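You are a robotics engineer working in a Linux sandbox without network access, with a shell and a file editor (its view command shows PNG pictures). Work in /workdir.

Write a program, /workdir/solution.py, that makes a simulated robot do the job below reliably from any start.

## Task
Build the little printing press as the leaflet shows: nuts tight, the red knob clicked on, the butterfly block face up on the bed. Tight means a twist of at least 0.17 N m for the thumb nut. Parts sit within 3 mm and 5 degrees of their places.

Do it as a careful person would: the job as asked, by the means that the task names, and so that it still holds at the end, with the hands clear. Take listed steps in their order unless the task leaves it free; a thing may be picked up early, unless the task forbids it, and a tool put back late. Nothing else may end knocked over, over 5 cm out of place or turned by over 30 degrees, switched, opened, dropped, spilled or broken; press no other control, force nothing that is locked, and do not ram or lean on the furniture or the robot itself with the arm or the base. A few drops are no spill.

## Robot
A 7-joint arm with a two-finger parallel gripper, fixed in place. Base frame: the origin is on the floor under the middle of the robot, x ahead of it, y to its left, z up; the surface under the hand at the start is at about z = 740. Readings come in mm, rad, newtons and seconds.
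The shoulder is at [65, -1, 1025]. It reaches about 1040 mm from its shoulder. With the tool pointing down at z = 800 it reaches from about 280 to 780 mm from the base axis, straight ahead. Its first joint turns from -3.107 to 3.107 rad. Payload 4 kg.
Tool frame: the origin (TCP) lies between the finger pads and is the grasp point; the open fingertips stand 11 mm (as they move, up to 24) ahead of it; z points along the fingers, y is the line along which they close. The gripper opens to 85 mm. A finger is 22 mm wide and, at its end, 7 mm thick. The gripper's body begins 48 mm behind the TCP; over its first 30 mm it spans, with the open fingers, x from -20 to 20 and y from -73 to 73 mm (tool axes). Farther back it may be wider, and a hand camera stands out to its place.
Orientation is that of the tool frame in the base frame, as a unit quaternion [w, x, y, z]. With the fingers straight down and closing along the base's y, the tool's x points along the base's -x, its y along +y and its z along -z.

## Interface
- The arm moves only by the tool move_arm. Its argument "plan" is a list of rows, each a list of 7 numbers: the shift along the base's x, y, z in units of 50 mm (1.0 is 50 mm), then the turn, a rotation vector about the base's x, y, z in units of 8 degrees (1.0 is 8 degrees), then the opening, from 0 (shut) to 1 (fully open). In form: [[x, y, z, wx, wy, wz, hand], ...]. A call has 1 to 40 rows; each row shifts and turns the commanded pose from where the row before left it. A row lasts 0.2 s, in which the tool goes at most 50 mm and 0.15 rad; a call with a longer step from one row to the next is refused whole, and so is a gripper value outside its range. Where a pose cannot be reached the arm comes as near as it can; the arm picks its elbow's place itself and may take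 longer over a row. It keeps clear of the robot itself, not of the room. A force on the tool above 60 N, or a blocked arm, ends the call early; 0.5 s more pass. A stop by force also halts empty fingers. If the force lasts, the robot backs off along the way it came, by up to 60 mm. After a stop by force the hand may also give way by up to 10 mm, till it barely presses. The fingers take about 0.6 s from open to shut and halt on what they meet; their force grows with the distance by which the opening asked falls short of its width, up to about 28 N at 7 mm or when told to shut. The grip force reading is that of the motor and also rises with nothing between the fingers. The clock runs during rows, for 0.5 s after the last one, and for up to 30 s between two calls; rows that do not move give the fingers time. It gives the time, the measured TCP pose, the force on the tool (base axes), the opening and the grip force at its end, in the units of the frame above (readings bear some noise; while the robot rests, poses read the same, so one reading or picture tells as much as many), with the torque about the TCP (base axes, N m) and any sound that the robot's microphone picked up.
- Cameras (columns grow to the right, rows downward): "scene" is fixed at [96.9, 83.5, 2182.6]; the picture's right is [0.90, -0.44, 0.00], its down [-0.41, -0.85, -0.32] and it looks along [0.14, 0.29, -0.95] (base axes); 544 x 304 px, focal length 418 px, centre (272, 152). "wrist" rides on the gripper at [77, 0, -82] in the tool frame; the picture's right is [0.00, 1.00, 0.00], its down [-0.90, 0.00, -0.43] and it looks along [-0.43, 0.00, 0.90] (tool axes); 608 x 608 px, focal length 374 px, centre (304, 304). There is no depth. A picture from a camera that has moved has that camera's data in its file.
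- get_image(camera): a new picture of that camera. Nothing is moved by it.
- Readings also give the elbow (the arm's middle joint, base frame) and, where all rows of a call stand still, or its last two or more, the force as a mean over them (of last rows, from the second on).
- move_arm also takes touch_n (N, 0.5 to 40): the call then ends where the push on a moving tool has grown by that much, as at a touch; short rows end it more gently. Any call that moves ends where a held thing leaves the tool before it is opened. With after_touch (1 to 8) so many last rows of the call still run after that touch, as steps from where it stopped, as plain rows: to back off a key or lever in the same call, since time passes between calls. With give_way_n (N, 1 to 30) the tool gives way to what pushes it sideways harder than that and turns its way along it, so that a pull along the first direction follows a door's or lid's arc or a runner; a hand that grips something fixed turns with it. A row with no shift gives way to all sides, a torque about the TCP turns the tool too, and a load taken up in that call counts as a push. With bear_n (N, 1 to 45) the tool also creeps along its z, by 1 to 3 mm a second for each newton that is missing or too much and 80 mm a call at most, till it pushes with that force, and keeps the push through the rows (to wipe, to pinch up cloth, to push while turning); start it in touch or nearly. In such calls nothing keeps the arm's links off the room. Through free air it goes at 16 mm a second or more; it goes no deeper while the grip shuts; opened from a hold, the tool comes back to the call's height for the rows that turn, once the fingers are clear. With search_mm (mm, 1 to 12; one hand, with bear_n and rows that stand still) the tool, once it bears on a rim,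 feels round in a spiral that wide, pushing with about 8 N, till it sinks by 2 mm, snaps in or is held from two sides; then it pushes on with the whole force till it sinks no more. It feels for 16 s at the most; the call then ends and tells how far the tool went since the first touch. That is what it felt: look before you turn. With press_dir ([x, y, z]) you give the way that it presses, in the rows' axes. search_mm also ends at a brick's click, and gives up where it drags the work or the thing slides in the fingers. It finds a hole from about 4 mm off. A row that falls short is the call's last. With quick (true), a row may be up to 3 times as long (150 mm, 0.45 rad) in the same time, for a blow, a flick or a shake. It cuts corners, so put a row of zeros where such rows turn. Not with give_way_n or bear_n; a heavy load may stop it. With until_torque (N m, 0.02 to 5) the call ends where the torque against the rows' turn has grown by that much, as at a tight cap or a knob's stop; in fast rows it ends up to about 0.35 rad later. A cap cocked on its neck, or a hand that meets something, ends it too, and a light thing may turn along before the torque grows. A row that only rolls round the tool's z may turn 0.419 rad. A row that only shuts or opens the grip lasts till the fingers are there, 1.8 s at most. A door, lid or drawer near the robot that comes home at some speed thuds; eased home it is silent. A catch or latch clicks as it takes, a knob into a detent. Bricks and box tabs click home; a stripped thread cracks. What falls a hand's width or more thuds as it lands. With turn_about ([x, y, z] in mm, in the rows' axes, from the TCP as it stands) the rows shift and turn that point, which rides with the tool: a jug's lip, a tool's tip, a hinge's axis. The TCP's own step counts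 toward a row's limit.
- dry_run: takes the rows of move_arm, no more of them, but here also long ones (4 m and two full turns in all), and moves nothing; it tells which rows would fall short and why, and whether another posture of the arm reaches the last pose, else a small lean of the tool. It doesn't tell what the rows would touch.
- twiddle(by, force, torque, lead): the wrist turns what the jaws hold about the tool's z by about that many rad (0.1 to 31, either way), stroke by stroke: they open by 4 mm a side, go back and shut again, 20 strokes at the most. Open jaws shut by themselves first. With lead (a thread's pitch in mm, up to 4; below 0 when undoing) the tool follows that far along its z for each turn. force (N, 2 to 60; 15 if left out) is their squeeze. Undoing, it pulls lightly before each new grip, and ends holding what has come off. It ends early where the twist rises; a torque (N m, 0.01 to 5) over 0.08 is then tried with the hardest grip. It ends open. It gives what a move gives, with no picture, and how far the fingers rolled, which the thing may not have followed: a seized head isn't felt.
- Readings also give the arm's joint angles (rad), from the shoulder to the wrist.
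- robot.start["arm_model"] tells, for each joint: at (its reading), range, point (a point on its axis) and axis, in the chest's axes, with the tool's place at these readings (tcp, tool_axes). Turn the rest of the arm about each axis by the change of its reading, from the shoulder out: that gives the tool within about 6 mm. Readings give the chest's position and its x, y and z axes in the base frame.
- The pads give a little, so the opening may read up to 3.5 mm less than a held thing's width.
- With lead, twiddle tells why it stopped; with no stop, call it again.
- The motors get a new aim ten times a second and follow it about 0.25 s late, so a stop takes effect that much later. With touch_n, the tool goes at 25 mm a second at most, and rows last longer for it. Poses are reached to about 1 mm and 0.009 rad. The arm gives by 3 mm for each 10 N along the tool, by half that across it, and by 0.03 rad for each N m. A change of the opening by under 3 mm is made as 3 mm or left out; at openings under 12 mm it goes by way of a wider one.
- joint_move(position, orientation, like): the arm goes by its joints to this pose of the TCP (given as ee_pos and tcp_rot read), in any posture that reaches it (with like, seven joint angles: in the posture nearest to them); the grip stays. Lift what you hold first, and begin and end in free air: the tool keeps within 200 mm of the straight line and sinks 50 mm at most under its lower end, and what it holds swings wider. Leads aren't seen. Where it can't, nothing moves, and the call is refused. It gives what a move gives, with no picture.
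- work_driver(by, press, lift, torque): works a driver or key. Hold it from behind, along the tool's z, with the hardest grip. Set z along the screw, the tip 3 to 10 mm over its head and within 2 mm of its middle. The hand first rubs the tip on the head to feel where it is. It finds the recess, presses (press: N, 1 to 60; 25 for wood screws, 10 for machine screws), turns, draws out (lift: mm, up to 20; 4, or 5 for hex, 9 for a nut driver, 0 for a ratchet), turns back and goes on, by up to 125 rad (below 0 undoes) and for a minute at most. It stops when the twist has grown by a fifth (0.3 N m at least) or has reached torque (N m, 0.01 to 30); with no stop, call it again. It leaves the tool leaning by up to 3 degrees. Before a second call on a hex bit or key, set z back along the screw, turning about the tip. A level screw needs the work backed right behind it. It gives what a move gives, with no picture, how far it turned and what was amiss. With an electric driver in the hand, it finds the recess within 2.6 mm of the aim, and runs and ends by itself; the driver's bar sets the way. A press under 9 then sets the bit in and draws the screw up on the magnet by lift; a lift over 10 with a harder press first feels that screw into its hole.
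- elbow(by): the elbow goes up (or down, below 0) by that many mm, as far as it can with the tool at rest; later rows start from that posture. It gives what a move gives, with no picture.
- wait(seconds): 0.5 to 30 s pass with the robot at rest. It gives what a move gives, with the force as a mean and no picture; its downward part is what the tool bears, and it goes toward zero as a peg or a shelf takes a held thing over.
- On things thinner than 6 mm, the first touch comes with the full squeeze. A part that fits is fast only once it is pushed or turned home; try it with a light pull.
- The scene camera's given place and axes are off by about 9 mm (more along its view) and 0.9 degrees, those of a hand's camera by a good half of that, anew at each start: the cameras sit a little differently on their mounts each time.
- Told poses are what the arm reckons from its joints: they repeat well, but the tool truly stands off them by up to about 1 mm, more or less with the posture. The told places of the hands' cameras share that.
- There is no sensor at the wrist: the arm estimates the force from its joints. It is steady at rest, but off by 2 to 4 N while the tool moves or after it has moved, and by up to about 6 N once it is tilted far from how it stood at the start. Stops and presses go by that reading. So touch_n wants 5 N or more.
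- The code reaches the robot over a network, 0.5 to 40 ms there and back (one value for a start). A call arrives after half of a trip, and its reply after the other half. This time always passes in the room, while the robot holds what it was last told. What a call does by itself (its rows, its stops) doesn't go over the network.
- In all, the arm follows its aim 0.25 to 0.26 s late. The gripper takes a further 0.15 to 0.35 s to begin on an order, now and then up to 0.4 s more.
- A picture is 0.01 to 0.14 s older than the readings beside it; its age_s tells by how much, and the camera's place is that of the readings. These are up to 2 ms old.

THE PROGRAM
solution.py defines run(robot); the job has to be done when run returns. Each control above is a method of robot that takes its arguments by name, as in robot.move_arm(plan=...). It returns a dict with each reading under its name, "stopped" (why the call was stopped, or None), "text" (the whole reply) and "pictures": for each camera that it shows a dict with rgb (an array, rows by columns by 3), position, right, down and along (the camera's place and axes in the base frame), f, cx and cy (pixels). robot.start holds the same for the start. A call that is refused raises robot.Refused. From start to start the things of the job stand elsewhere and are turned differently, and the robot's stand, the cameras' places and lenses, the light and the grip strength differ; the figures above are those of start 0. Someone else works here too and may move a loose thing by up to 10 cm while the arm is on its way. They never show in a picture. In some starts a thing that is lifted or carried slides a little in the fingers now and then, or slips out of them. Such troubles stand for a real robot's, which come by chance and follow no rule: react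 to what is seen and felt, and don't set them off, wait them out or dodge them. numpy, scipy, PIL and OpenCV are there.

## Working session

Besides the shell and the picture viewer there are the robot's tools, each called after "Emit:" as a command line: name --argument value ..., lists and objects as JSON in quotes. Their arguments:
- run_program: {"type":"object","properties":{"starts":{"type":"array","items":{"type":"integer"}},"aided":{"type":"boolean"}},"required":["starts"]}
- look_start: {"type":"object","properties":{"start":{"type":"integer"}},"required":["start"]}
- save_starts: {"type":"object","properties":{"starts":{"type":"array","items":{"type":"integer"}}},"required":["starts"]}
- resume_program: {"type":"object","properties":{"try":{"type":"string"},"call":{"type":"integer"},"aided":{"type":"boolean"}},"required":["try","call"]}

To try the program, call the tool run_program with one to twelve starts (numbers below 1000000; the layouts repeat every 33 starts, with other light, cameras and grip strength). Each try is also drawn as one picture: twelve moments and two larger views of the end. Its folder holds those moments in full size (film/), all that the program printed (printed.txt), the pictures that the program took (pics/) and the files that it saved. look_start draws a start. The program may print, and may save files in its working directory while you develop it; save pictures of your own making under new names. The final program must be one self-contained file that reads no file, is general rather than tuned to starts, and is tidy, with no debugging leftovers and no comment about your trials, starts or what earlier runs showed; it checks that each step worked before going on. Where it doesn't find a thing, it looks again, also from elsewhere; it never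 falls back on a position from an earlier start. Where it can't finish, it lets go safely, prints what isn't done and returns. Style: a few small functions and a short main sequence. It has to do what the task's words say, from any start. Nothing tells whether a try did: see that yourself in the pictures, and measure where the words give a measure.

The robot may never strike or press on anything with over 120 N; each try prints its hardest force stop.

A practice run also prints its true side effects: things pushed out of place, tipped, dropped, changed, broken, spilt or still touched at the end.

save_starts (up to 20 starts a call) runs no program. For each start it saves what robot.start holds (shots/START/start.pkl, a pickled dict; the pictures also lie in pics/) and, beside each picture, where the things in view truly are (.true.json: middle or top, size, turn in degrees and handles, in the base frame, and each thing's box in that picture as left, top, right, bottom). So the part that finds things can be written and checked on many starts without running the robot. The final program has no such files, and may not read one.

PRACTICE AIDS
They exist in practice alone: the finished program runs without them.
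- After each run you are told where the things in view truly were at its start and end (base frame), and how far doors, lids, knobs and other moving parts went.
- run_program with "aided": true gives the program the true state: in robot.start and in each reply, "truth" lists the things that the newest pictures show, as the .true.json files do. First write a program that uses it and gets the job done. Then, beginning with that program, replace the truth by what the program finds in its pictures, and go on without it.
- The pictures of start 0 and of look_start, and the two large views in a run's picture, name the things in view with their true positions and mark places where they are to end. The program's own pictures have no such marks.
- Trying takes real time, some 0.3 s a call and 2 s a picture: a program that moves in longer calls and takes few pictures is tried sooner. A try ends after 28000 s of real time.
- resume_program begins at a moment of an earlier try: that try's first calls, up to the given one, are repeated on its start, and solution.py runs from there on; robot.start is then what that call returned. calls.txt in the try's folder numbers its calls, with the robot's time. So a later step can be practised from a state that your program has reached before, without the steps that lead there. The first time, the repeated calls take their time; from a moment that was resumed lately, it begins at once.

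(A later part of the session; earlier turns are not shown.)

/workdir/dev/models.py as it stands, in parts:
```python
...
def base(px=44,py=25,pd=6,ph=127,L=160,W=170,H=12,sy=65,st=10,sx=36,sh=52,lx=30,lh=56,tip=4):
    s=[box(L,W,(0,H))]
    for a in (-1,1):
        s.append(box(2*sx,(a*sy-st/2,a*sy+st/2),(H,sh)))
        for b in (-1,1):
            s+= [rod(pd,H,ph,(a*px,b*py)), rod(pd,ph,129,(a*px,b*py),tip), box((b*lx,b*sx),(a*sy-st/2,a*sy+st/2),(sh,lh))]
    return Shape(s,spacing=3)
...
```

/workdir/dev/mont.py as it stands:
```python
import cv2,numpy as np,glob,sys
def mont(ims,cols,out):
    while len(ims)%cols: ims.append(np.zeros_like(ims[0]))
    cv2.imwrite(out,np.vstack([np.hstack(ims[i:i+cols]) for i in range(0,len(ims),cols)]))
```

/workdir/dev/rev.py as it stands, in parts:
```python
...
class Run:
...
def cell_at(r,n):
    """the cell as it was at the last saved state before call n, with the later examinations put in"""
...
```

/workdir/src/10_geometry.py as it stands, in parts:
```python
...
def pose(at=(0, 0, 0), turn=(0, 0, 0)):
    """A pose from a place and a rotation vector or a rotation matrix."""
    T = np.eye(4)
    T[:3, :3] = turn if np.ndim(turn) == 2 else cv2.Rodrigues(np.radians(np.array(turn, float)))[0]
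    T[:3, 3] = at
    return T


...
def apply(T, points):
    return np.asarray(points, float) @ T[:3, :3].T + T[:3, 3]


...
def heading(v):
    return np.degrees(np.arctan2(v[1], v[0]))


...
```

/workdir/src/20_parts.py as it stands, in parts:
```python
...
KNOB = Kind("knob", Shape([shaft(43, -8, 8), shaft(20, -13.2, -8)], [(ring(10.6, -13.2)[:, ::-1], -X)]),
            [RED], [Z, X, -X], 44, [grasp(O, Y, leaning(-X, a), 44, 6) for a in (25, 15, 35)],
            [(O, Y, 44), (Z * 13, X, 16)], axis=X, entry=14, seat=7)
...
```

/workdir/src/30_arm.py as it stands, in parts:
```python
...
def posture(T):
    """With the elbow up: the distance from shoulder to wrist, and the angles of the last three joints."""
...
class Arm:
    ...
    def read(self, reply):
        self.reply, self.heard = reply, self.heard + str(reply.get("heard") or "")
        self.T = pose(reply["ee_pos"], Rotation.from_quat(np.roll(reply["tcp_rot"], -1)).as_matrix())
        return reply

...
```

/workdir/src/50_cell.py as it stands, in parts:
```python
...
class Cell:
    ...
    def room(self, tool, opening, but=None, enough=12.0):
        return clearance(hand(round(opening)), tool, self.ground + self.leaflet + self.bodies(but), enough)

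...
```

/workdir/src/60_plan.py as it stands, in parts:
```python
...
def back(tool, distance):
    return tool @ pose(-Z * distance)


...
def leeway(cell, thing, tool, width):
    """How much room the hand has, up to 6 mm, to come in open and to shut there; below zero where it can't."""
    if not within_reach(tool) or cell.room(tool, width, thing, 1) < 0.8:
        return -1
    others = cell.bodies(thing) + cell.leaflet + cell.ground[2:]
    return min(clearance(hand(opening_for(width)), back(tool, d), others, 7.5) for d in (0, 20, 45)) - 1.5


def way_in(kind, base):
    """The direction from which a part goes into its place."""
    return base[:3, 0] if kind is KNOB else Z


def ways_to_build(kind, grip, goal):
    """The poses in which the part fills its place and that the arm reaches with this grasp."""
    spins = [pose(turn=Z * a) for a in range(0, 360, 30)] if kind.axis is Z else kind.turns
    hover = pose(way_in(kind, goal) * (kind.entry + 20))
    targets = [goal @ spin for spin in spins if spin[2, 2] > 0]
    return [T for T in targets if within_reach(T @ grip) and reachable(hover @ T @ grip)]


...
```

```bash
cd /workdir && cat src/45_detect.py src/50_cell.py
```

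```text
# ---------------------------------------------------------------- finding things in pictures

LOOSE, LEVEL = (5, 5, 3, 5, 5, 8), (5, 5, 0.01, 0.01, 0.01, 5)


class Thing:
    """A part and its pose; `place` is its pose in the frame of the base, once it is built in."""

    def __init__(self, kind, T, quality=1.0, merit=0.0):
        self.kind, self.T, self.quality, self.merit, self.place = kind, T, quality, merit, None


def grid(xs, ys, z):
    return np.stack([*np.meshgrid(xs, ys), np.full((len(ys), len(xs)), z)], -1)


def lattice(x, y, step, levels=(0,)):
    return np.array(list(product(np.arange(-x, x + 0.1, step), np.arange(-y, y + 0.1, step), levels)))


def mosaic(views, maps, points):
    """The mean of the views' maps at these points, over the views that show them."""
    seen = [view.shows(points) for view in views]
    total = sum(sample(image, view.pixels(points)) * s for view, image, s in zip(views, maps, seen))
    return np.float32(total / np.maximum(sum(seen), 1)), np.float32(sum(seen) > 0)


def guess_board(views):
    """The board: a yellowish oblong on a grey ground, with its long side towards the robot."""
    warmth = [(v.image[..., 0] - v.image[..., 2]) / (v.image[..., 0] + v.image[..., 2] + 20) for v in views]
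    around = np.pad(np.zeros((68, 158), np.float32), 5, constant_values=-1)
    inside = np.pad(np.ones((64, 154), np.float32), 7)
    found = []
    for yaw in np.arange(-180, 30, 1.5):
        points = apply(pose(turn=Z * yaw), grid(np.arange(-750, 750, 5), np.arange(130, 950, 5), BOARD_TOP))
        image, seen = mosaic(views, warmth, points)
        score = sum(cv2.matchTemplate(image.clip(0, 0.25), k, cv2.TM_CCORR)
                    / (cv2.matchTemplate(seen, abs(k), cv2.TM_CCORR) + 0.2 * abs(k).sum()) for k in (inside, around))
        _, best, _, (i, j) = cv2.minMaxLoc(score)
        found.append((best, pose(points[j + 38:j + 40, i + 83:i + 85].mean((0, 1)), Z * yaw)))
    return max(found, key=lambda f: f[0])[1]


def find_board(guess, views):
    poses = [guess @ pose(turn=Z * a) for a in np.arange(-5, 5.1, 0.5)]
    return seek(BOARD, poses, lattice(54, 54, 3), views, LEVEL, most=200)[0]


def find_leaflet(board, views):
    """The leaflet leans on its stand behind the board."""
    poses = [board @ pose((0, 240, -9), Z * a) @ pose(turn=X * 61) for a in np.arange(-24, 24.1, 1)]
    return seek(LEAFLET, poses, lattice(141, 33, 3) @ board[:3, :3].T, views, (5, 5, 0.01, 0.3, 0.3, 2), most=300)[0]


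def board_colour(board, views):
    points = apply(board, grid(np.arange(-370, 370, 10), np.arange(-150, 150, 10), 0))
    return np.median(np.concatenate([sample(v.image, v.pixels(points))[v.shows(points)] for v in views]), axis=0)


def painted(view, colour, wood):
    """Which pixels have the colour."""
    r, g, b = np.log((view.image + 8) / (wood + 8)).transpose(2, 0, 1)
    return np.float32(np.all([(low < c) & (c < high) for c, (low, high) in zip((r - g, g - b, (r + g + b) / 3), colour)], 0))


def spots(kind, colour, views, wood, area, known=()):
    """The middles of the most marked patches of the colour in the area, a grid of points 2 mm apart."""
    points = area + Z * min(kind.shape.high[2], 25)
    image, _ = mosaic(views, [painted(view, colour, wood) * view.beside(known) for view in views], points)
    near, far = (cv2.GaussianBlur(image, (0, 0), kind.size / k, borderType=cv2.BORDER_REPLICATE) for k in (14, 5))
    blobs = near - far
    peaks = (blobs == cv2.dilate(blobs, np.ones((9, 9)))) & (blobs > 0.015)
    return points[peaks][np.argsort(-blobs[peaks])[:14]]


def supports(spot, reach, obstacles):
    """The heights at which a thing near the spot may lie or lean."""
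    tops = np.unique(relief(spot + lattice(reach, reach, reach / 2), obstacles)[:, 2].round())[:3]
    return np.r_[tops, (tops[1:] + tops[:-1]) / 2]


def resting(kind, up, yaw, at):
    """The part's pose when it rests at this point with its direction `up` pointing up."""
    T = pose(turn=Z * yaw) @ pose(turn=swing(up, Z))
    return pose(at - Z * apply(T, kind.shape.corners)[:, 2].min()) @ T


def upright(kind, T):
    """The same part, described so that first its own z, then its x, points as far up as its symmetry allows."""
    T = max((T @ turn for turn in kind.turns), key=lambda U: U[2, :3] @ (0.5, 0.4, 1))
    if kind.axis is X:
        return T @ pose(turn=X * heading(T[2, [2, 1]] * (1, -1)))
    return T @ pose(turn=Z * heading(T[2])) if kind.axis is Z else T


def sighting(kind, T, quality, views):
    merit = quality ** 2 * scan(kind.shape, [T], O[None], views, 999)[0, 0] * len(views) ** 0.5
    return Thing(kind, upright(kind, T), quality, merit)


def locate(kind, spot, views, ground, bodies):
    """For each way up that such a part may lie near the spot, its likeliest pose."""
    views = [view for view in views if view.shows(spot + box(16, 16, 0)[None]).all()]
    views = sorted(views, key=lambda view: norm(view.T[:3, 3] - spot)
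                   + 999 * any(s.hides(apply(inv(T), [spot]), apply(inv(T), view.T[:3, 3]))[0] for s, T in bodies))[:4]
    reach = min(6 + kind.size / 5, 28)
    shifts = lattice(reach, reach, 2.3, supports(spot, min(kind.size / 3, 20), ground + bodies))
    for up in kind.rests if views else ():
        count = 1 if kind.axis is not None and abs(kind.axis @ up) > 0.99 else int(10 + 0.7 * kind.size)
        poses = [resting(kind, up, 360 * i / count, spot * (1, 1, 0)) for i in range(count)]
        yield sighting(kind, *seek(kind.shape, poses, shifts, views, LOOSE, bodies), views)


def solids(things):
    return [(thing.kind.shape, thing.T) for thing in things]


def choose(sightings, wanted, bodies):
    """The best sightings of the wanted parts, of which no two overlap."""
    chosen = []
    for thing in sorted(sightings, key=lambda thing: -thing.merit):
        if (thing.quality > 0.45 and sum(t.kind is thing.kind for t in chosen) < wanted.count(thing.kind)
                and clearance(thing.kind.shape, thing.T, bodies + solids(chosen), 0) > -2.5):
            chosen.append(thing)
    return chosen


def find_parts(wanted, views, wood, area, ground, leaflet, known):
    """Tries the kinds of each colour at the patches of that colour, till all are clearly seen."""
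    found = []
    for colour in (TEAL, NAVY, WHITE, RED, BLUE, STEEL, BRASS):
        missing = [k for i, k in enumerate(wanted)
                   if colour in k.colours and wanted[:i].count(k) >= sum(t.kind is k for t in found)]
        if not missing:
            continue
        alike = leaflet + solids(t for t in known + found if colour in t.kind.colours)
        bodies, sightings, chosen = solids(known + found), [], []
        for spot in spots(min(missing, key=lambda k: k.size), colour, views, wood, area, alike):
            if all(shape.distance(apply(inv(T), [spot])) > 3 for shape, T in solids(found + chosen)):
                sightings += [t for kind in dict.fromkeys(missing) for t in locate(kind, spot, views, ground, bodies)]
                chosen = choose(sightings, missing, bodies)
            if sum(thing.quality > 0.6 and thing.merit > 35 for thing in chosen) == len(missing):
                break
        found += chosen
    return found
# ---------------------------------------------------------------- the work place

CRUISE = 897.0
CLOSE_IN = (14, 10, 8, 6, 4, 3, 2, 2, 1.5, 1, 1, 1)
ROUND_THE_BASE = ((260, -140, 0), (230, -90, -15), (300, -45, 20), (230, 0, -15), (300, 45, 20), (230, 90, -15), (260, 140, 0))


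def viewpoint(target, distance, head, lean):
    """The tool's pose that shows the target in the part of the picture that the fingers leave free."""
    camera = down(head, lean) @ MOUNT
    return pose(target - apply(camera, distance * unit(np.array([0, -0.15, 1])))) @ down(head, lean)


class Cell:
    """The arm, its camera, and what is known of the things on the table."""

    def __init__(self, robot):
        self.robot, self.arm, self.skew = robot, Arm(robot), np.eye(4)
        self.board, self.wood, self.base = None, None, None
        self.ground, self.leaflet, self.things = [], [], []
        self.hold = None

    def bodies(self, but=None):
        return solids(thing for thing in [self.base, *self.things] if thing and thing is not but)

    def holds(self):
        return self.arm.reply["opening"] > self.hold.width - 6

    def loose(self):
        return [thing for thing in self.things if thing.place is None]

    def room(self, tool, opening, but=None, enough=12.0):
        return clearance(hand(round(opening)), tool, self.ground + self.leaflet + self.bodies(but), enough)

    def set_board(self, T):
        self.board, self.ground = T, [(shape, T) for shape in (TABLE, BOARD, CRADLES)]

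    def set_base(self, T):
        for thing in self.things:
            if thing.place is not None:
                thing.T = T @ inv(self.base.T) @ thing.T
        self.base.T = T

    def raised(self, T, level=CRUISE):
        """The pose lifted till the hand and what it holds pass over everything, and drawn in to stay within reach."""
        points = np.r_[hand(0).corners, hand(85).corners]
        if self.hold:
            points = np.r_[points, apply(self.hold.T, self.hold.kind.shape.corners)]
        T = pose(Z * max(0, level - apply(T, points)[:, 2].min())) @ T
        while posture(T)[0] > 723.5:
            T = pose(-3 * unit((T[:3, 3] - SHOULDER) * (1, 1, 0))) @ T
        return T

    def travel(self, goal, opening=0):
        """Up, over and slowly down; the fingers go to their opening on the way over."""
        arm = self.arm
        if arm.wound():
            with suppress(Trouble):
                arm.follow([self.raised(arm.aim, CRUISE + 90)])
            arm.unwind(arm.aim)
        if apart(self.raised(arm.aim), arm.aim) > 3:
            arm.follow([self.raised(arm.aim)])
        arm.opening = opening
        over = self.raised(goal)
        arm.follow(arc(arm.aim, over), rest=2 * np.allclose(over, goal))
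        if not np.allclose(over, goal):
            arm.follow([goal], step=13, rest=2)

    def snap(self):
        picture = self.robot.get_image(camera="wrist")["pictures"]["wrist"]
        return View(picture, self.skew, self.arm.reply["opening"])

    def look(self, target, distance, turn=0, lean=0):
        """A picture of the target, from as near the wished turn and lean as the arm gets."""
        choices = product(range(-90, 91, 15), range(-20, 51, 5), (0, 40, 80))
        for dt, dl, dd in sorted(choices, key=lambda d: abs(d[0]) + 2 * abs(d[1]) + d[2]):
            T = viewpoint(target, distance + dd, bearing(target) + turn + dt, lean + dl)
            if reachable(T) and self.room(T, 85, enough=20) >= 20:
                self.travel(T, 85)
                return self.snap()
        raise Trouble("a place can't be looked at")

    def sweep(self, turn):
        """Pictures of the whole board and the table round it."""
        row = range(-360, 361, 180)
        places = [(x, -100, 0) for x in row] + [(x, 110, 0) for x in row[::-1]]
        return [self.look(apply(self.board, at), 330, turn, 10) for at in places]

    def area(self):
        """Points on whatever a loose part may lie on."""
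        points = apply(self.board, grid(np.arange(-500, 500, 2), np.arange(-204, 280, 2), 0))
        return relief(points, self.ground + solids(thing for thing in [self.base, *self.things] if thing))

    def find_base(self, views):
        seen = [thing for spot in spots(BASE, BLACK, views, self.wood, self.area()[20:190, 90:-90])[:3]
                for thing in locate(BASE, spot, views, self.ground[:2], [])]
        if not seen:
            raise Trouble("the base wasn't found")
        return max(seen, key=lambda thing: thing.merit)

    def explore(self, turn):
        """Finds the board, the base and the leaflet, and how the camera sits on its mount."""
        pictures = self.robot.start["pictures"]
        self.set_board(guess_board([View(pictures["scene"]), View(pictures["wrist"], opening=85)]))
        self.arm.unwind(pose(self.arm.T[:3, 3]) @ down(bearing(self.arm.T[:3, 3])))
        views = self.sweep(turn)
        self.set_board(find_board(self.board, views))
        self.wood, self.leaflet = board_colour(self.board, views), [(LEAFLET, find_leaflet(self.board, views))]
        self.base = self.find_base(views)
        views += [self.look(apply(self.base.T, Z * 60), *how) for how in ROUND_THE_BASE]
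        level = resting(BASE, Z, heading(self.base.T[:3, 0]), self.base.T[:3, 3] * (1, 1, 0) + Z * BOARD_TOP)
        self.base.T, quality = fit(BASE.shape, level, views, (20, 20, 0.01, 0.01, 0.01, 10), CLOSE_IN, mount=True)
        note("calibration", round(quality, 2))
        if quality < 0.55:
            raise Trouble("the base wasn't seen well")
        self.skew = inv(views[0].told) @ views[0].T
        self.set_board(find_board(self.board, views[:10]))
        self.leaflet = [(LEAFLET, find_leaflet(self.board, views[:10]))]
        return views

    def take_stock(self, views):
        """Finds the parts that are not yet built in."""
        self.things = [thing for thing in self.things if thing.place is not None]
        wanted = [kind for kind, _ in STEPS[len(self.things):]]
        self.things += find_parts(wanted, views, self.wood, self.area(), self.ground, self.leaflet, [self.base] + self.things)
        note("found", len(self.things))

    def survey(self, turn):
        views = self.sweep(turn)
        T, quality = fit(BASE.shape, self.base.T, views, LEVEL, covers=self.bodies(self.base))
        if quality < 0.5:
            self.things, old = [thing for thing in self.things if thing.place is not None], self.base.T
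            T = max((self.find_base(views).T @ turn for turn in BASE.turns), key=lambda U: U[:3, 0] @ old[:3, 0])
        self.set_base(T)
        self.take_stock(views)
```

```bash
cd /workdir && cat src/60_plan.py src/70_skills.py src/80_main.py
```

```text
# ---------------------------------------------------------------- choosing grasps

FACES = np.r_[np.eye(3), -np.eye(3)]


def back(tool, distance):
    return tool @ pose(-Z * distance)


def opening_for(width):
    return min(width + 14, 85)


def within_reach(tool):
    return tool[2, 2] < -0.45 and reachable(tool) and reachable(back(tool, 45))


def leeway(cell, thing, tool, width):
    """How much room the hand has, up to 6 mm, to come in open and to shut there; below zero where it can't."""
    if not within_reach(tool) or cell.room(tool, width, thing, 1) < 0.8:
        return -1
    others = cell.bodies(thing) + cell.leaflet + cell.ground[2:]
    return min(clearance(hand(opening_for(width)), back(tool, d), others, 7.5) for d in (0, 20, 45)) - 1.5


def way_in(kind, base):
    """The direction from which a part goes into its place."""
    return base[:3, 0] if kind is KNOB else Z


def ways_to_build(kind, grip, goal):
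    """The poses in which the part fills its place and that the arm reaches with this grasp."""
    spins = [pose(turn=Z * a) for a in range(0, 360, 30)] if kind.axis is Z else kind.turns
    hover = pose(way_in(kind, goal) * (kind.entry + 20))
    targets = [goal @ spin for spin in spins if spin[2, 2] > 0]
    return [T for T in targets if within_reach(T @ grip) and reachable(hover @ T @ grip)]


def plan_build(cell, thing, T, goal):
    """The best grasp that takes the part from the pose T into its place, and the pose that it gets there."""
    kind, options = thing.kind, []
    for grip in kind.grasps if T[2, 2] > 0.995 else ():
        targets = ways_to_build(kind, grip, goal)
        room = leeway(cell, thing, T @ grip, kind.grip) if targets else -1
        if room > 0:
            target = min(targets, key=lambda U: abs(posture(U @ grip)[3]))
            if cell.room(target @ grip, kind.grip + 6, thing, 1) > 0:
                cost = abs(posture(target @ grip)[3]) / 60 + abs(posture(T @ grip)[3]) / 100 - room
                options.append((cost, grip, target))
    return min(options, key=lambda option: option[0])[1:] if options else None


def free_spots(cell, thing):
    """The places on the board with most room round them, at an easy reach."""
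    points = apply(cell.board, grid(np.arange(-400, 401, 5), np.arange(-175, 176, 5), 0))
    rise = relief(points, cell.ground + cell.bodies(thing))[..., 2] - BOARD_TOP
    gap, wide = (5 * cv2.distanceTransform(np.uint8(flat), cv2.DIST_L2, 5) for flat in (abs(rise) < 1, rise < 45))
    stretch = abs(norm((points - SHOULDER)[..., :2], axis=2) - 520)
    score = np.minimum(gap, wide - 30).clip(max=70) - stretch / 20 - np.maximum(stretch - 140, 0)
    score[gap < thing.kind.size / 3] = -999
    for _ in range(5):
        best = points.reshape(-1, 3)[score.argmax()]
        score[norm(points - best, axis=2) < 50] = -999
        yield best


def places(cell, thing, grip, width, rest):
    """Free places at which the hand can leave the part lying as in the pose `rest`."""
    for at, yaw in product(free_spots(cell, thing), sorted(range(-180, 180, 30), key=abs)):
        T = pose(at, Z * (bearing(at) + yaw - heading((rest @ grip)[:3, 0]))) @ rest
        if (within_reach(T @ grip) and clearance(thing.kind.shape, T, cell.bodies(thing) + cell.ground[2:], 15) >= 15
                and leeway(cell, thing, T @ grip, width) > 4):
            yield T


def pinches(kind, T):
    """The grasps within reach for a part that lies in the pose T, each with its width and its drawbacks."""
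    up = T[2, :3]
    for (point, closing, width), side, lean in product(kind.pinches, SIDES, range(-60, 61, 5)):
        approach = apply(pose(turn=closing * lean), unit(closing * (up @ closing) - up))
        if abs(up @ closing) < 0.45 and within_reach(T @ grasp(point, closing * side, approach, width, 0)):
            cost = abs(lean) / 10 + 10 * abs(up @ closing) + norm(point) / 10 + 3 * (width != kind.grip)
            for depth, aside in product((12, 8, 5, 3, 1, -1), (0, -3, 3, -6, 6)):
                grip = grasp(point, closing * side, approach, width, depth) @ pose(X * aside)
                yield grip, width, cost + abs(aside) / 3 + 0.8 * max(6 - depth, 0)


def fits(kind, grip, width):
    """Whether only the pads touch the part in this grasp."""
    return clearance(jaws(width + 5), back(grip, -5), [(kind.shape, np.eye(4))], 2) > 1.5


def grounded(kind, T, level):
    return pose(Z * (level - apply(T, kind.shape.corners)[:, 2].min())) @ T


def settled(kind, T):
    """The pose in which a part comes to lie that is let go on the board in the pose T."""
    up = max(FACES, key=lambda up: T[2, :3] @ up)
    return upright(kind, grounded(kind, nudge(T, np.r_[O, swing(T[:3, :3] @ up, Z)]), BOARD_TOP))


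def ways_to_lay(kind, grip, width, least):
    """Poses more upright than `least` in which this grasp can leave the part on level ground, with their drawbacks."""
    for flat in (resting(kind, up, 0, O) for up in FACES if up[2] > least):
        closing, approach = (flat @ grip)[:3, 1:3].T
        tilt = np.clip(angle(approach, -Z) - 25, 0, kind.tips * (flat[2, 2] > 0.9))
        if abs(closing[2]) < 0.1 and angle(approach, -Z) - tilt < 63:
            rest = grounded(kind, pose(turn=unit(swing(approach, -Z)) * tilt) @ flat, 0)
            drop = max(1.2 - apply(rest @ grip, jaws(width).corners)[:, 2].min(), 0)
            if drop < 3.5:
                yield pose(Z * drop) @ rest, drop + angle(approach, -Z) / 20 - 100 * flat[2, 2]


def shifts(cell, thing, T, least):
    """Grasps that lift the part from the pose T, with poses to lay it down in that are more upright than `least`."""
    kind, ground = thing.kind, relief(T[:3, 3] + lattice(15, 15, 15), cell.ground[:2])[:, 2].min()
    options = [(cost + more, grip, width, rest) for grip, width, cost in pinches(kind, T)
               if apply(T @ grip, jaws(width).corners)[:, 2].min() > ground + 1
               for rest, more in ways_to_lay(kind, grip, width, least)]
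    for _, grip, width, rest in sorted(options, key=lambda option: option[0]):
        if fits(kind, grip, width) and leeway(cell, thing, T @ grip, width) > 0:
            yield grip, width, rest


def plan_shift(cell, thing, T, goal, least=-2):
    """A grasp, its width, and a free place to set the part down at, from where it can be righted or built in."""
    for grip, width, rest in islice(shifts(cell, thing, T, least), 6):
        for place in islice(places(cell, thing, grip, width, rest), 16):
            lying = settled(thing.kind, place)
            if plan_build(cell, thing, lying, goal) or plan_shift(cell, thing, lying, goal, lying[2, 2] + 0.5):
                return grip, width, place
    return None
# ---------------------------------------------------------------- taking and placing

TORQUE = 0.3


class Hold:
    """A part in the fingers: its width there, its pose T in the tool's frame, and the pose it was taken from."""

    def __init__(self, thing, width, T):
        self.thing, self.kind, self.width, self.T, self.source = thing, thing.kind, width, T, thing.T


def levelled(cell, thing, T, views):
    """The pose set exactly level and on the ground, where the part lies so."""
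    kind, up = thing.kind, max(FACES, key=lambda up: T[2, :3] @ up)
    if angle(T[:3, :3] @ up, Z) > 5:
        return T
    T = nudge(T, np.r_[O, swing(T[:3, :3] @ up, Z)])
    for U in (grounded(kind, T, level) for level in (TABLE_TOP, BOARD_TOP)):
        if apart(T, U) < 3.5:
            T = fit(kind.shape, U, views, LEVEL, (2, 1.5, 1, 1), cell.bodies(thing))[0]
    return pose(T[:3, 3], cell.board[:3, :3]) if kind is NUT and up[2] > 0 else T


def examine(cell, thing):
    """Looks at a part from close by, from two sides."""
    kind, spot, others = thing.kind, thing.T[:3, 3], cell.bodies(thing)
    views = [cell.look(spot, 160 + kind.size, turn) for turn in (-50, 50)]
    rivals = {t.kind for t in cell.loose() if t.kind.colours[0] == kind.colours[0]}
    seen = [t for rival in rivals for t in locate(rival, spot, views, cell.ground, others)]
    seen.append(sighting(kind, *fit(kind.shape, thing.T, views, LOOSE, covers=others), views))
    best = max(seen, key=lambda t: t.merit)
    note("examine", kind.name, best.kind.name, round(best.quality, 2), round(best.merit), np.round(offset(thing.T, best.T)[:3], 1), round(angle(best.T[:3, 2], Z)))
    if best.kind is not kind or best.quality < 0.5 or best.merit < 30:
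        raise Trouble(f"the {kind.name} is no longer where it was")
    thing.T = levelled(cell, thing, best.T, views)


def take(cell, thing, grip, width):
    """Grasps the part, after a last look at it, and lifts it."""
    arm, kind = cell.arm, thing.kind
    cell.travel(back(thing.T @ grip, 45), opening_for(width))
    spread = (3, 3, 0.02, 0.02, 0.02, 0.02 if kind is NUT else 3)
    T, quality = fit(kind.shape, thing.T, [cell.snap()], spread, covers=cell.bodies(thing))
    note("last look", round(quality, 2), np.round(offset(thing.T, T), 1))
    if quality < 0.4:
        raise Trouble(f"the {kind.name} is no longer where it was")
    thing.T, tool = T, T @ grip
    arm.follow([back(tool, 42)], step=13)
    blocked = arm.push(42 * tool[:3, 2], 8) and apart(arm.T, tool) > 2
    if blocked or not -4.5 < arm.grip(0) - width < 2.5:
        note("opening", arm.reply["opening"], blocked, np.round(offset(tool, arm.T), 1))
        arm.grip(opening_for(width))
        arm.follow([back(tool, 45)], step=13)
        raise Trouble(f"the fingers missed the {kind.name}")
    cell.hold = Hold(thing, width, nudge(inv(grip), offset(inv(grip), inv(arm.T) @ T) * (1, 0, 1, 0, 1, 0)))
    arm.shift(Z * 25)


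def see_held(hold, view):
    """Finds how the part sits in the fingers: as it was grasped, unless a slide explains the picture clearly better."""
    shape, T = hold.kind.shape, view.tool @ hold.T
    kept = fit(shape, T, [view], (2, 0.3, 0.02, 0.2, 0.02, 0.2), (4, 3, 2, 1.5, 1, 1), frame=view.tool)
    pivot = view.tool @ pose(Z * (fingertip(hold.width) - 6))
    poses = [pivot @ pose(turn=Y * a) @ inv(pivot) @ T for a in range(-24, 25, 2)]
    moves = lattice(9, 0, 1, np.arange(-3, 15)) @ view.tool[:3, :3].T
    slid = seek(shape, poses, moves, [view], (3, 0.3, 3, 0.2, 3, 0.2), frame=view.tool)
    U, quality = slid if slid[1] > kept[1] + 0.1 else kept
    note("held", "SLID" * (U is slid[0]), *[f"{q:.2f} {np.round(offset(hold.T, inv(view.tool) @ V)[[0, 2, 4]], 1)}" for V, q in (kept, slid)])
    hold.thing.T, hold.T = U, inv(view.tool) @ U
    return quality


def see_base(cell, view, site):
    """Fits the base anew, best near the site."""
    T, quality = fit(BASE.shape, cell.base.T, [view], (4, 4, 0.02, 0.01, 0.01, 0.5), covers=cell.bodies(cell.base), focus=site)
    note("base", round(quality, 2), np.round(offset(cell.base.T, T)[[0, 1, 5]], 1))
    if quality < 0.4:
        raise Trouble("the base is no longer where it was")
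    cell.set_base(T)


def guide_for(cell, kind, place):
    """The built-in part that a bearing or the knob has to fit."""
    guides = [t for t in cell.things if t.kind is {BEARING: FRAME, KNOB: DRIVE}.get(kind)]
    return min(guides, key=lambda t: apart(t.place, place), default=None)


def see_stub(cell, place):
    """Finds the end of the drive roller, which the knob will hide."""
    roller, site = guide_for(cell, KNOB, place), (cell.base.T @ place)[:3, 3]
    side = heading(cell.base.T[:3, 0]) - bearing(site)
    views = [cell.look(site, 190, (side + turn + 180) % 360 - 180) for turn in (-35, 35)]
    cell.set_base(fit(BASE.shape, cell.base.T, views, LEVEL, covers=cell.bodies(cell.base))[0])
    roller.T, quality = fit(DRIVE.shape, cell.base.T @ roller.place, views, (1, 1, 1, 0.01, 0.01, 0.01), covers=cell.bodies(roller), focus=site)
    note("stub", round(quality, 2), np.round(offset(roller.place, inv(cell.base.T) @ roller.T), 1))


def sight(cell, place):
    """From a picture of the held part and the press: the tool's pose with the part in its place."""
    view, hold, kind = cell.snap(), cell.hold, cell.hold.kind
    if not cell.holds() or see_held(hold, view) < 0.4:
        raise Trouble(f"the {kind.name} has slipped")
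    see_base(cell, view, (cell.base.T @ place)[:3, 3] + Z * (kind.entry + kind.shape.low[2]) * (kind is not KNOB))
    goal, guide = cell.base.T @ place, guide_for(cell, kind, place)
    if guide:
        nominal = cell.base.T @ guide.place
        if kind is BEARING:
            guide.T, _ = fit(FRAME.shape, nominal, [view], (1, 1, 0.02, 0.02, 0.02, 1), covers=cell.bodies(guide), focus=goal[:3, 3])
        goal = guide.T @ inv(nominal) @ goal
    tool = goal @ inv(hold.T)
    if cell.room(tool, hold.width, hold.thing, 1) < -1 or not reachable(tool) and posture(tool)[0] > 728:
        raise Trouble(f"the {kind.name} sits badly in the fingers")
    return tool


def release(cell):
    arm, hold = cell.arm, cell.hold
    hold.thing.T, cell.hold = arm.T @ hold.T, None
    arm.grip(hold.width + 6)
    arm.follow([back(arm.aim, 45)], step=13, rest=1)


def set_down(cell, T):
    arm, hold = cell.arm, cell.hold
    cell.travel(pose(Z * 40) @ T @ inv(hold.T))
    see_held(hold, cell.snap())
    arm.follow([pose(Z * 30) @ T @ inv(hold.T)], step=13)
    arm.push(Z * -30.5, 6)
    release(cell)


def insert(cell, place):
    """Brings the held part into its place; where it catches on the way, feels for the hole."""
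    arm, kind = cell.arm, cell.hold.kind
    way = way_in(kind, cell.base.T)
    cell.travel(pose(way * (kind.entry + 20)) @ cell.base.T @ place @ inv(cell.hold.T))
    tool = sight(cell, place)
    arm.follow([pose(way * (kind.entry + 5)) @ tool], step=5, rest=1)
    arm.heard = ""
    for attempt in range(5):
        if attempt:
            arm.feel(-way)
        arm.push(way * (way @ offset(arm.T, tool)[:3] - 1), 7)
        note("insert", kind.name, attempt, np.round(np.kron(np.eye(2), cell.base.T[:3, :3].T) @ offset(tool, arm.T), 1), arm.reply["contact_force"], arm.heard)
        if way @ offset(tool, arm.T)[:3] < kind.seat and (kind is not KNOB or click_on(cell, tool)):
            return
    arm.follow([pose(way * (kind.entry + 10)) @ tool], step=8)
    raise Trouble(f"the {kind.name} doesn't go into its place")


def click_on(cell, tool):
    """Pushes the knob home till it is heard to snap, and draws the roller back to its middle."""
    arm, way = cell.arm, cell.base.T[:3, 0]
    for force in (12, 18, 25):
        if not arm.heard:
            arm.push(way * -(2 + force / 3), force)
            note("push", force, round(way @ offset(tool, arm.T)[:3], 1), arm.reply["contact_force"], arm.heard)
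    arm.follow([tool], step=2, rest=1)
    note("pull", round(way @ offset(tool, arm.T)[:3], 1), arm.reply["contact_force"], arm.heard)
    return "snap" in arm.heard and "pop" not in arm.heard


def tighten(arm):
    """Runs a nut down its thread; tells whether it came to a firm stop at the end of it."""
    turned = 0
    for _ in range(7):
        turn, firm = arm.screw(TORQUE)
        turned += turn
        note("twiddle", turn, firm, arm.reply["ee_pos"], arm.heard)
        if firm and turned > 30:
            return True
    return False


def misfit(kind, T, goal):
    """How far any corner of the part is from where it belongs."""
    corners = kind.shape.corners if kind.axis is None else np.outer(kind.shape.corners @ kind.axis, kind.axis)
    return min(norm(apply(T @ turn, corners) - apply(goal, corners), axis=1).max() for turn in kind.turns)


def check(cell, thing, place):
    """Whether the part that was let go is seen to sit in its place."""
    view = cell.snap()
    see_base(cell, view, thing.T[:3, 3])
    goal = cell.base.T @ place
    thing.T, quality = fit(thing.kind.shape, goal, [view], (2, 2, 0.7, 1.5, 1.5, 2), covers=cell.bodies(thing))
    note("SEATED", thing.kind.name, np.round(offset(place, inv(cell.base.T) @ thing.T), 1), round(quality, 2), round(misfit(thing.kind, thing.T, goal), 1))
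    return quality > 0.4 and misfit(thing.kind, thing.T, goal) < 3.5


def fetch(cell, kind, at):
    """Takes such a part by a grasp that will put it in its place, and gives that place.

    Where need be, the part is first turned or brought nearer, or a neighbour is moved out of the way.
    """
    for _ in range(6):
        goal = cell.base.T @ pose(at)
        parts = sorted((t for t in cell.loose() if t.kind is kind), key=lambda t: apart(t.T, goal))
        if not parts:
            raise Trouble(f"no {kind.name} was found")
        neighbours = [t for t in cell.loose() if t.kind is not kind and apart(t.T, parts[0].T) < (kind.size + t.kind.size) / 2 + 25]
        for thing in parts + sorted(neighbours, key=lambda t: apart(t.T, parts[0].T)):
            examine(cell, thing)
            plan = thing.kind is kind and plan_build(cell, thing, thing.T, goal)
            if plan:
                take(cell, thing, plan[0], kind.grip)
                return inv(cell.base.T) @ plan[1]
            plan = plan_shift(cell, thing, thing.T, goal if thing.kind is kind else cell.base.T @ pose(dict(STEPS)[thing.kind]))
            if plan:
                note("shift", thing.kind.name, plan[1], round(angle(plan[2][:3, 2], Z)), round(angle((thing.T @ plan[0])[:3, 2], -Z)), round(angle((plan[2] @ plan[0])[:3, 2], -Z)))
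                take(cell, thing, *plan[:2])
                set_down(cell, plan[2])
                thing.T = settled(thing.kind, thing.T)
                break
        else:
            break
    raise Trouble(f"the {kind.name} can't be taken")


def build(cell, kind, at):
    """One step of the leaflet."""
    if kind is KNOB:
        see_stub(cell, pose(at))
    place = fetch(cell, kind, at)
    thing = cell.hold.thing
    insert(cell, place)
    if kind in (NUT, KNOB):
        thing.place = place
    if kind is NUT and not tighten(cell.arm):
        print("Not done: a thumb nut didn't come tight.")
    release(cell)
    if not check(cell, thing, place) and thing.place is None:
        raise Trouble(f"the {kind.name} doesn't sit in its place")
    thing.place = place


def put_back(cell):
    """Takes what is still in the fingers back to where it came from."""
    if cell.hold and cell.hold.thing.place is not None:
        release(cell)
    if cell.hold and cell.holds():
        set_down(cell, cell.hold.source)
    cell.hold = None


def front(cell, views):
    """The base serves either way round. The knob goes to the side with the yellow splash, if the arm reaches there."""
    def merit(T):
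        splash = apply(T, grid(np.arange(45, 60), np.arange(-82, -70), 15.7))
        knob = T @ pose(dict(STEPS)[KNOB])
        return (any(ways_to_build(KNOB, grip, knob) for grip in KNOB.grasps)
                + mosaic(views, [painted(view, BRASS, cell.wood) for view in views], splash)[0].mean())
    return max((cell.base.T @ turn for turn in BASE.turns), key=merit)
# ---------------------------------------------------------------- the main sequence

TURNS = (0, 35, -35, 15, -15)


def prepare(cell):
    """Finds the base and the parts; where that fails, looks again with the hand turned."""
    for turn in TURNS:
        with suppress(Trouble, cell.robot.Refused):
            views = cell.explore(turn)
            cell.base.T = front(cell, views)
            return cell.take_stock(views)
    raise Trouble("the base wasn't found")


def persist(cell, kind, at):
    """Does a step; after a mishap, frees the hand, looks the table over, and does it again."""
    for turn in (None, *TURNS):
        save_state(cell, len(cell.things) - len(cell.loose()))
        try:
            if turn is not None:
                put_back(cell)
                cell.survey(turn)
            return build(cell, kind, at)
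        except (Trouble, cell.robot.Refused) as trouble:
            why = str(trouble)
            note("TROUBLE", kind.name, why)
    raise Trouble(why)


def inspect(cell):
    """Looks at the finished press and reports any part that is out of its place."""
    views = [cell.look(apply(cell.base.T, Z * 80), 250, turn) for turn in (-60, 0, 60)]
    cell.set_base(fit(BASE.shape, cell.base.T, views, LEVEL, covers=cell.bodies(cell.base))[0])
    for thing in cell.things:
        goal = cell.base.T @ thing.place
        T, quality = fit(thing.kind.shape, goal, views, (2, 2, 2, 2, 2, 2), covers=cell.bodies(thing))
        note("END", thing.kind.name, np.round(offset(thing.place, inv(cell.base.T) @ T), 1), round(quality, 2))
        if quality < 0.3 or misfit(thing.kind, T, goal) > 4:
            print(f"Not sure: a {thing.kind.name} isn't seen in its place.")


def run(robot):
    cell, steps = Cell(robot), list(STEPS)
    try:
        prepare(cell)
        while steps:
            persist(cell, *steps[0])
            steps.pop(0)
        inspect(cell)
    except (Trouble, robot.Refused) as trouble:
        print(f"Stopped: {trouble}. Not done:", ", ".join(kind.name for kind, _ in steps) or "the last look")
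        with suppress(Trouble, robot.Refused):
            put_back(cell)
    with suppress(Trouble, robot.Refused):
        cell.arm.follow([cell.raised(cell.arm.aim, CRUISE + 60)])
```

```bash
cd /workdir && cat dev/hook.py dev/m_full.py dev/m_drop.py dev/rev.py dev/calls.py dev/end.py dev/v5.py dev/t6.py; ls runs | tail -30; df -h . | tail -1
```

```text
# ================================================================ development only
import pickle as _pickle, base64 as _b64, time as _time, traceback as _tb
KINDS_BY_NAME = {"side frame": FRAME, "drive roller": DRIVE, "press bed": BED, "top roller": ROLLER, "bearing block": BEARING,
                 "bridge bar": BAR, "thumb nut": NUT, "drive knob": KNOB, "butterfly printing block": BLOCK}
_ALL = {k.name: k for k in KINDS_BY_NAME.values()}
LOG = dict(calls=[], fits=[], states=[], truth=[])


class Recorder:
    def __init__(self, robot):
        self._r, self.start, self.Refused, self.n = robot, robot.start, robot.Refused, 0
        LOG["truth"].append((0, robot.start.get("truth")))

    def __getattr__(self, name):
        f = getattr(self._r, name)

        def call(**k):
            r = f(**k)
            self.n += 1
            for p in (r.get("pictures") or {}).values():
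                p["n"] = self.n
            if r.get("truth"):
                LOG["truth"].append((self.n, r["truth"]))
            LOG["calls"].append((self.n, name, {a: (b if a != "plan" else np.float32(b)) for a, b in k.items()},
                                 {a: b for a, b in r.items() if a not in ("pictures", "truth")}))
            return r
        return call


_View_init = View.__init__


def _init(self, picture, *a, **k):
    _View_init(self, picture, *a, **k)
    self.n = picture.get("n", 0)


View.__init__ = _init
_fit = fit


def _shape_name(shape):
    return next((n for n, k in _ALL.items() if k.shape is shape), "base" if shape is BASE.shape else "other")


def fit(shape, T, views, *a, **k):
    U, q = _fit(shape, T, views, *a, **k)
    import sys
    LOG["fits"].append((sys._getframe(1).f_code.co_name, _shape_name(shape), T, U, q, [(v.n, v.T.copy()) for v in views]))
    return U, q


def save_state(cell, step):
    s = dict(step=step, n=cell.robot.n, skew=cell.skew, board=cell.board, base=cell.base.T, aim=cell.arm.aim, opening=cell.arm.opening, wood=cell.wood,
             leaflet=cell.leaflet[0][1], things=[(t.kind.name, t.T, t.place) for t in cell.things])
    LOG["states"].append(_pickle.loads(_pickle.dumps(s)))


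def load_state(cell, s):
    cell.skew, cell.base, cell.wood, cell.leaflet = s["skew"], Thing(BASE, s["base"]), s["wood"], [(LEAFLET, s["leaflet"])]
    cell.arm.aim, cell.arm.opening = s["aim"], s["opening"]
    cell.set_board(s["board"])
    cell.things = []
    for name, T, place in s["things"]:
        cell.things.append(Thing(_ALL[name], T)); cell.things[-1].place = place


def note(*a):
    last = next((c for c in LOG["calls"][::-1] if "time_s" in c[3]), (0, 0, 0, dict(time_s=0)))
    LOG.setdefault("notes", []).append(f"{len(LOG['calls'])} t{last[3]['time_s']:.0f} " + " ".join(str(x) for x in a))


def dump():
    _pickle.dump(LOG, open("log.pkl", "wb"))
    open("notes.txt", "w").write("\n".join(LOG.get("notes", [])) + "\n")


np.set_printoptions(suppress=True, linewidth=200)


_run = run


def run(robot):
    try:
        _run(Recorder(robot))
    except Exception:
        note(_tb.format_exc()); print(_tb.format_exc()[-500:])
    print(sum("TROUBLE" in n for n in LOG["notes"]), "troubles")
    dump()


def run(robot):
    """practice only: lets each kind fall once and sees whether it is taken up again"""
    global build
    cell, dropped, out = Cell(Recorder(robot)), set(), []

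    def build(cell, kind, at):
        fetch(cell, kind, at)
        if kind not in dropped:
            dropped.add(kind)
            cell.arm.shift(Z * (60 + 40 * np.random.rand()), 30)
            cell.arm.grip(cell.hold.width + 8)
            cell.hold = None
            cell.arm.opening = 0
            raise Trouble("dropped")
        cell.arm.shift(Z * -25)
        release(cell)
    try:
        prepare(cell)
        for kind in (KNOB, BLOCK, BAR, NUT, BEARING, BED, ROLLER, DRIVE, FRAME):
            n = len(LOG["notes"])
            try:
                persist(cell, kind, dict(STEPS)[kind])
                res = "ok"
            except Trouble as why:
                res = "FAILED"
                put_back(cell)
            out.append(f"{kind.name} {res} t{sum('TROUBLE' in x for x in LOG['notes'][n:]) - 1} s{sum('shift' in x for x in LOG['notes'][n:])}")
            dump()
    except Exception:
        note(_tb.format_exc()); print(_tb.format_exc()[-500:])
    print("; ".join(out))
    dump()
"""review of a run: overlays of the logged fits"""
import sys,pickle,glob,json;sys.path.insert(0,'/workdir/dev')
from mont import *
for f in sorted(glob.glob('/workdir/src/*.py')): exec(open(f).read())
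exec(open('/workdir/dev/hook.py').read().split('class Recorder')[0])
np.set_printoptions(suppress=True,precision=2,linewidth=200)
SH={n:k.shape for n,k in _ALL.items()}; SH['base']=BASE.shape
class Run:
    def __init__(s,name):
        s.dir=glob.glob(f'/workdir/runs/{name}*')[0]; s.log=pickle.load(open(s.dir+'/log.pkl','rb'))
        s.calls={c[0]:c for c in s.log['calls']}; s.fits=s.log['fits']
        pics=sorted(glob.glob(s.dir+'/pics/*_wrist.png'),key=lambda f:int(f.split('/')[-1].split('_')[0]))
        ns=[c[0] for c in s.log['calls'] if c[1]=='get_image' and c[2]['camera']=='wrist']
        s.ns=ns; s.pics=dict(zip(ns[::-1],pics[::-1])); s.pics[0]=pics[0]
    def picture(s,n):
        f=s.pics[n][:-4]
        j=json.load(open(f+'.json')); 
        p=dict(rgb=cv2.imread(f+'.png')[:,:,::-1].copy())
        p.update(j); return p
    def view(s,n,T=None,skew=np.eye(4)):
        op=[c[3]['opening'] for c in s.log['calls'] if c[0]<=n and 'opening' in c[3]]
        v=View(s.picture(n),skew,op[-1] if op else 85); v.n=n
        if T is not None: v.T=T
        return v
def draw(v,items,centre=None,half=150,size=500):
    c=np.array([304,304]) if centre is None else v.pixels(centre)
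    k=size/(2*half); M=np.array([[k,0,size/2-k*c[0]],[0,k,size/2-k*c[1]]])
    im=cv2.warpAffine(np.uint8(v.image[:,:,::-1]),M,(size,size),flags=cv2.INTER_CUBIC)
    for i,(shape,T) in enumerate(items):
        idx=v.outline(shape,T,[o for j,o in enumerate(items) if j!=i])
        for p in v.pixels(apply(T,shape.points[idx])):
            q=M@np.r_[p,1]; cv2.circle(im,(int(q[0]*8),int(q[1]*8)),8,[(0,255,0),(255,0,255),(0,255,255),(255,255,0)][i%4],-1,cv2.LINE_AA,3)
    cv2.putText(im,str(getattr(v,'n','')),(4,16),0,.5,(255,255,255),2);cv2.putText(im,str(getattr(v,'n','')),(4,16),0,.5,(0,0,0),1)
    return im
def show(run,ns,half=150,size=500,cols=3,out='/workdir/pics/a.png',centre=True):
    ims=[]
    for n in ns:
        fs=[f for f in run.fits if any(m==n for m,_ in f[5])]
        if not fs: ims.append(draw(run.view(n),[],None,304,size)); continue
        v=run.view(n,[T for m,T in fs[-1][5] if m==n][0])
        items=[(SH[f[1]],f[3]) for f in fs if f[1] in SH]
        c=[f[3][:3,3] for f in fs if f[1]!='base']
        ims.append(draw(v,items,c[0] if c and centre else None,half,size))
    mont(ims,cols,out)
def note(*a): print('   note',*a)
def cell_at(r,n):
    """the cell as it was at the last saved state before call n, with the later examinations put in"""
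    s=[s for s in r.log['states'] if s['n']<=n][-1]; cell=Cell.__new__(Cell); cell.hold=None
    cell.skew,cell.base,cell.wood,cell.leaflet=s['skew'],Thing(BASE,s['base']),s['wood'],[(LEAFLET,s['leaflet'])]; cell.set_board(s['board']); cell.things=[]
    for name,T,place in s['things']: cell.things.append(Thing(_ALL[name],T)); cell.things[-1].place=place
    for f in r.fits:
        if f[0] in('examine','levelled') and s['n']<f[5][0][0]<=n:
            t=min((t for t in cell.loose() if t.kind.name==f[1]),key=lambda t:apart(t.T,f[3])); t.T=upright(t.kind,f[3]); cell.last=t
    return cell
import sys,pickle,glob,numpy as np
np.set_printoptions(suppress=True,precision=2,linewidth=220)
d=glob.glob(f'/workdir/runs/{sys.argv[1]}*')[0]; L=pickle.load(open(d+'/log.pkl','rb'))
a,b=int(sys.argv[2]),int(sys.argv[3])
for n,name,k,r in L['calls']:
    if a<=n<=b:
        s=f"{n} {name} "+str({x:y for x,y in k.items() if x!='plan'})
        if 'plan' in k: p=k['plan']; s+=f" rows={len(p)} d={p[:,:3].sum(0)*50} w={p[:,3:6].sum(0)*8} op={p[-1,6]*85:.0f}"
        if 'ee_pos' in r: s+=f"\n    t={r['time_s']} p={r['ee_pos']} F={r['contact_force']} M={r.get('moment')} op={r['opening']} gf={r['grasp_force']} q={np.array(r['joint angles'])} stop={r.get('stopped')}"
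        print(s)
        if len(sys.argv)>4 and name!='get_image': print('    ',[l for l in r['text'].split('\n') if not l.startswith(('time_s','ee_pos','tcp_rot','contact_force','moment','opening','grasp_force','joint angles','elbow','chest'))])
"""true offsets of the parts from their places, from an aided log"""
import sys,pickle,glob,numpy as np
np.set_printoptions(suppress=True,precision=1,linewidth=200)
PL={'side frame':[(s*44.5,0,811.5) for s in(-1,1)],'bearing block':[(s*44.5,0,846) for s in(-1,1)],'bridge bar':[(s*44.5,0,863) for s in(-1,1)],
    'drive roller':[(7,0,790)],'top roller':[(0,0,828)],'press bed':[(0,0,809)],'butterfly printing block':[(0,-55,818)],'drive knob':[(65.4,0,790)],
    'thumb nut':[(a*44.5,b*25,874.5) for a in(-1,1) for b in(-1,1)]}
def series(name):
    L=pickle.load(open(glob.glob(f'/workdir/runs/{name}*')[0]+'/log.pkl','rb')); base=None
    for n,ts in L['truth']:
        base=next((t for t in ts or [] if t['name']=='press base'),base)
        if not base: continue
        a=np.radians(base['yaw']); R=np.array([[np.cos(a),np.sin(a),0],[-np.sin(a),np.cos(a),0],[0,0,1]])
        for t in ts or []:
            if t['name'] in PL:
                p=R@(np.array(t['centre'])-(*base['centre'][:2],0)); i=np.argmin([np.linalg.norm(p-q) for q in PL[t['name']]]); d=p-PL[t['name']][i]
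                if np.linalg.norm(d)<12: yield n,t['name'],i,d,(t['yaw']-base['yaw']+45)%90-45
if __name__=='__main__':
  for name in sys.argv[1:]:
    last={}; bed=[]
    for n,k,i,d,yaw in series(name):
        last[k,i]=(d,yaw)
        if k=='press bed' and (not bed or abs(bed[-1][1]-d[1])>.25): bed.append((n,round(float(d[1]),1)))
    print(name,'bed y',bed); print('   '+' '.join(f"{k.split()[-1]}{d}{'' if 'nut' in k else round(y)}" for (k,i),(d,y) in last.items()))
exec(open('/workdir/dev/rev.py').read())
# v5.py half size cols RUN:n RUN:n ...
half,size,cols=map(int,sys.argv[1:4]); ims=[]; runs={}
for a in sys.argv[4:]:
    name,n=a.split(':'); n=int(n); r=runs.setdefault(name,None) or Run(name); runs[name]=r
    n=max(m for m in r.ns if m<=n)
    fs=[f for f in r.fits if any(m==n for m,_ in f[5])]
    if not fs: ims.append(draw(r.view(n),[],None,304,size)); continue
    v=r.view(n,[T for m,T in fs[-1][5] if m==n][0]); best={}
    for f in fs:
        if f[1] in SH and (f[1] not in best or f[4]>best[f[1]][4]): best[f[1]]=f
    c=[f[3][:3,3] for f in best.values() if f[1]!='base']
    ims.append(draw(v,[(SH[f[1]],f[3]) for f in best.values()],c[0] if c and half<300 else None,half,size))
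mont(ims,cols,'/workdir/pics/a.png')
exec(open('/workdir/dev/rev.py').read())
for name,n in (('023_start170',78),('023_start171',105),('023_start172',87),('023_start178',79)):
    cell=cell_at(Run(name),n); t=cell.last; goal=cell.base.T@pose((0,0,41))
    print(name,t.T[2],apply(inv(cell.board),t.T[:3,3]))
    for g in DRIVE.grasps:
        print('  ',np.array(posture(t.T@g)),np.array(posture(goal@g)),len(ways_to_build(DRIVE,g,goal)),round(leeway(cell,t,t.T@g,30),2),round(cell.room(t.T@g,30,t,3),2),round(cell.room(goal@g,36,t,3),2))
021_start105
021_start112
021_start118
021_start119
022_start101
022_start103
022_start118
022_start119
023_start165
023_start170
023_start171
023_start172
023_start173
023_start177
023_start178
023_start180
023_start183
023_start188
023_start192
023_start194
024_start198
024_start206
024_start210
024_start213
024_start216
024_start219
024_start221
024_start223
024_start225
024_start227
/dev/vda        252G  3.6G   78G   5% /
```

```bash
cd /workdir && export OMP_NUM_THREADS=1 && tail -25 runs/024_start216/notes.txt; echo; tail -22 runs/024_start219/notes.txt; cat > dev/t8.py <<'E'
exec(open('/workdir/dev/rev.py').read())
cell=cell_at(Run('024_start219'),488); t=cell.last; goal=cell.base.T@pose((68,0,41))
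print(t.kind.name,t.T[2],apply(inv(cell.board),t.T[:3,3]), cell.base.T[:3,3], heading(cell.base.T[:3,0]))
for U in (goal, cell.base.T@pose(turn=Z*180)@pose((68,0,41))):
  for g in KNOB.grasps:
    hover = pose(way_in(KNOB, U) * (KNOB.entry + 20))
    print('  ',np.array(posture(t.T@g)),np.array(posture(U@g)),np.array(posture(back(U@g,45))),np.array(posture(hover@U@g)),len(ways_to_build(KNOB,g,U)),round(leeway(cell,t,t.T@g,44),2),round(cell.room(U@g,50,t,3),2))
E
python dev/t8.py
```

```text
504 t1224 held  0.68 [-0.2 -0.   0. ] 0.69 [-0.1 -0.1  0.4]
504 t1224 base 0.58 [-0.1  0.7 -0. ]
506 t1227 insert thumb nut 0 [ 0.1 -0.6  5.4  0.   0.1 -0.1] [-2.4, 0.5, 0.5] 
508 t1294 twiddle 15.882 False [374.9, 494.5, 898.9] 
510 t1362 twiddle 16.232 False [374.5, 494.8, 895.8] 
512 t1420 twiddle 6.685 True [374.7, 495.5, 895.3] 
515 t1423 base 0.66 [ 0.2 -0.6  0. ]
515 t1423 SEATED thumb nut [-0.2 -0.2  0.4 -0.1  0.6 -0.1] 0.8 0.5
522 t1435 examine thumb nut thumb nut 0.63 48 [0.3 0.1 0.9] 89
522 t1435 TROUBLE thumb nut the thumb nut can't be taken
543 t1467 found 15
550 t1485 examine thumb nut thumb nut 0.64 51 [-0.1 -0.3  0.1] 90
550 t1485 TROUBLE thumb nut the thumb nut can't be taken
571 t1517 found 15
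578 t1536 examine thumb nut thumb nut 0.66 53 [-0.4 -0.2  0.2] 90
578 t1536 TROUBLE thumb nut the thumb nut can't be taken
599 t1569 found 15
606 t1586 examine thumb nut thumb nut 0.65 53 [-0.1 -0.2  0.1] 90
606 t1586 TROUBLE thumb nut the thumb nut can't be taken
627 t1618 found 15
634 t1635 examine thumb nut thumb nut 0.64 51 [ 0.1 -0.4  0.8] 89
634 t1635 TROUBLE thumb nut the thumb nut can't be taken
655 t1667 found 15
662 t1691 examine thumb nut thumb nut 0.64 50 [-0.6 -0.1 -1.2] 89
662 t1691 TROUBLE thumb nut the thumb nut can't be taken

488 t1498 examine knob knob 0.71 115 [-0.5  0.2  0.7] 0
488 t1498 TROUBLE knob the knob can't be taken
509 t1552 found 15
514 t1573 stub 0.53 [-0.5  1.   0.9  0.  -0.   0. ]
521 t1583 examine knob knob 0.71 115 [-0.8 -0.1 -0. ] 0
521 t1583 TROUBLE knob the knob can't be taken
542 t1632 found 15
547 t1649 stub 0.53 [-0.3  1.   1.  -0.  -0.   0. ]
554 t1658 examine knob knob 0.71 109 [-0.6  0.  -0.1] 0
554 t1658 TROUBLE knob the knob can't be taken
575 t1701 found 15
580 t1719 stub 0.51 [-0.3  1.1  1.2  0.  -0.   0. ]
587 t1729 examine knob knob 0.7 107 [-0.1 -0.4 -1.5] 0
587 t1729 TROUBLE knob the knob can't be taken
608 t1771 found 15
613 t1788 stub 0.55 [-0.3  1.   0.9  0.  -0.   0. ]
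620 t1798 examine knob knob 0.71 110 [-0.8 -0.1  0.4] 0
620 t1798 TROUBLE knob the knob can't be taken
641 t1841 found 15
646 t1859 stub 0.5 [-0.3  1.   0.9 -0.  -0.   0. ]
653 t1869 examine knob knob 0.7 108 [-0.3 -0.2  0.2] 0
653 t1869 TROUBLE knob the knob can't be takenTraceback (most recent call last):
  File "/workdir/dev/t8.py", line 2, in <module>
    cell=cell_at(Run('024_start219'),488); t=cell.last; goal=cell.base.T@pose((68,0,41))
                                             ^^^^^^^^^
AttributeError: 'Cell' object has no attribute 'last'
```

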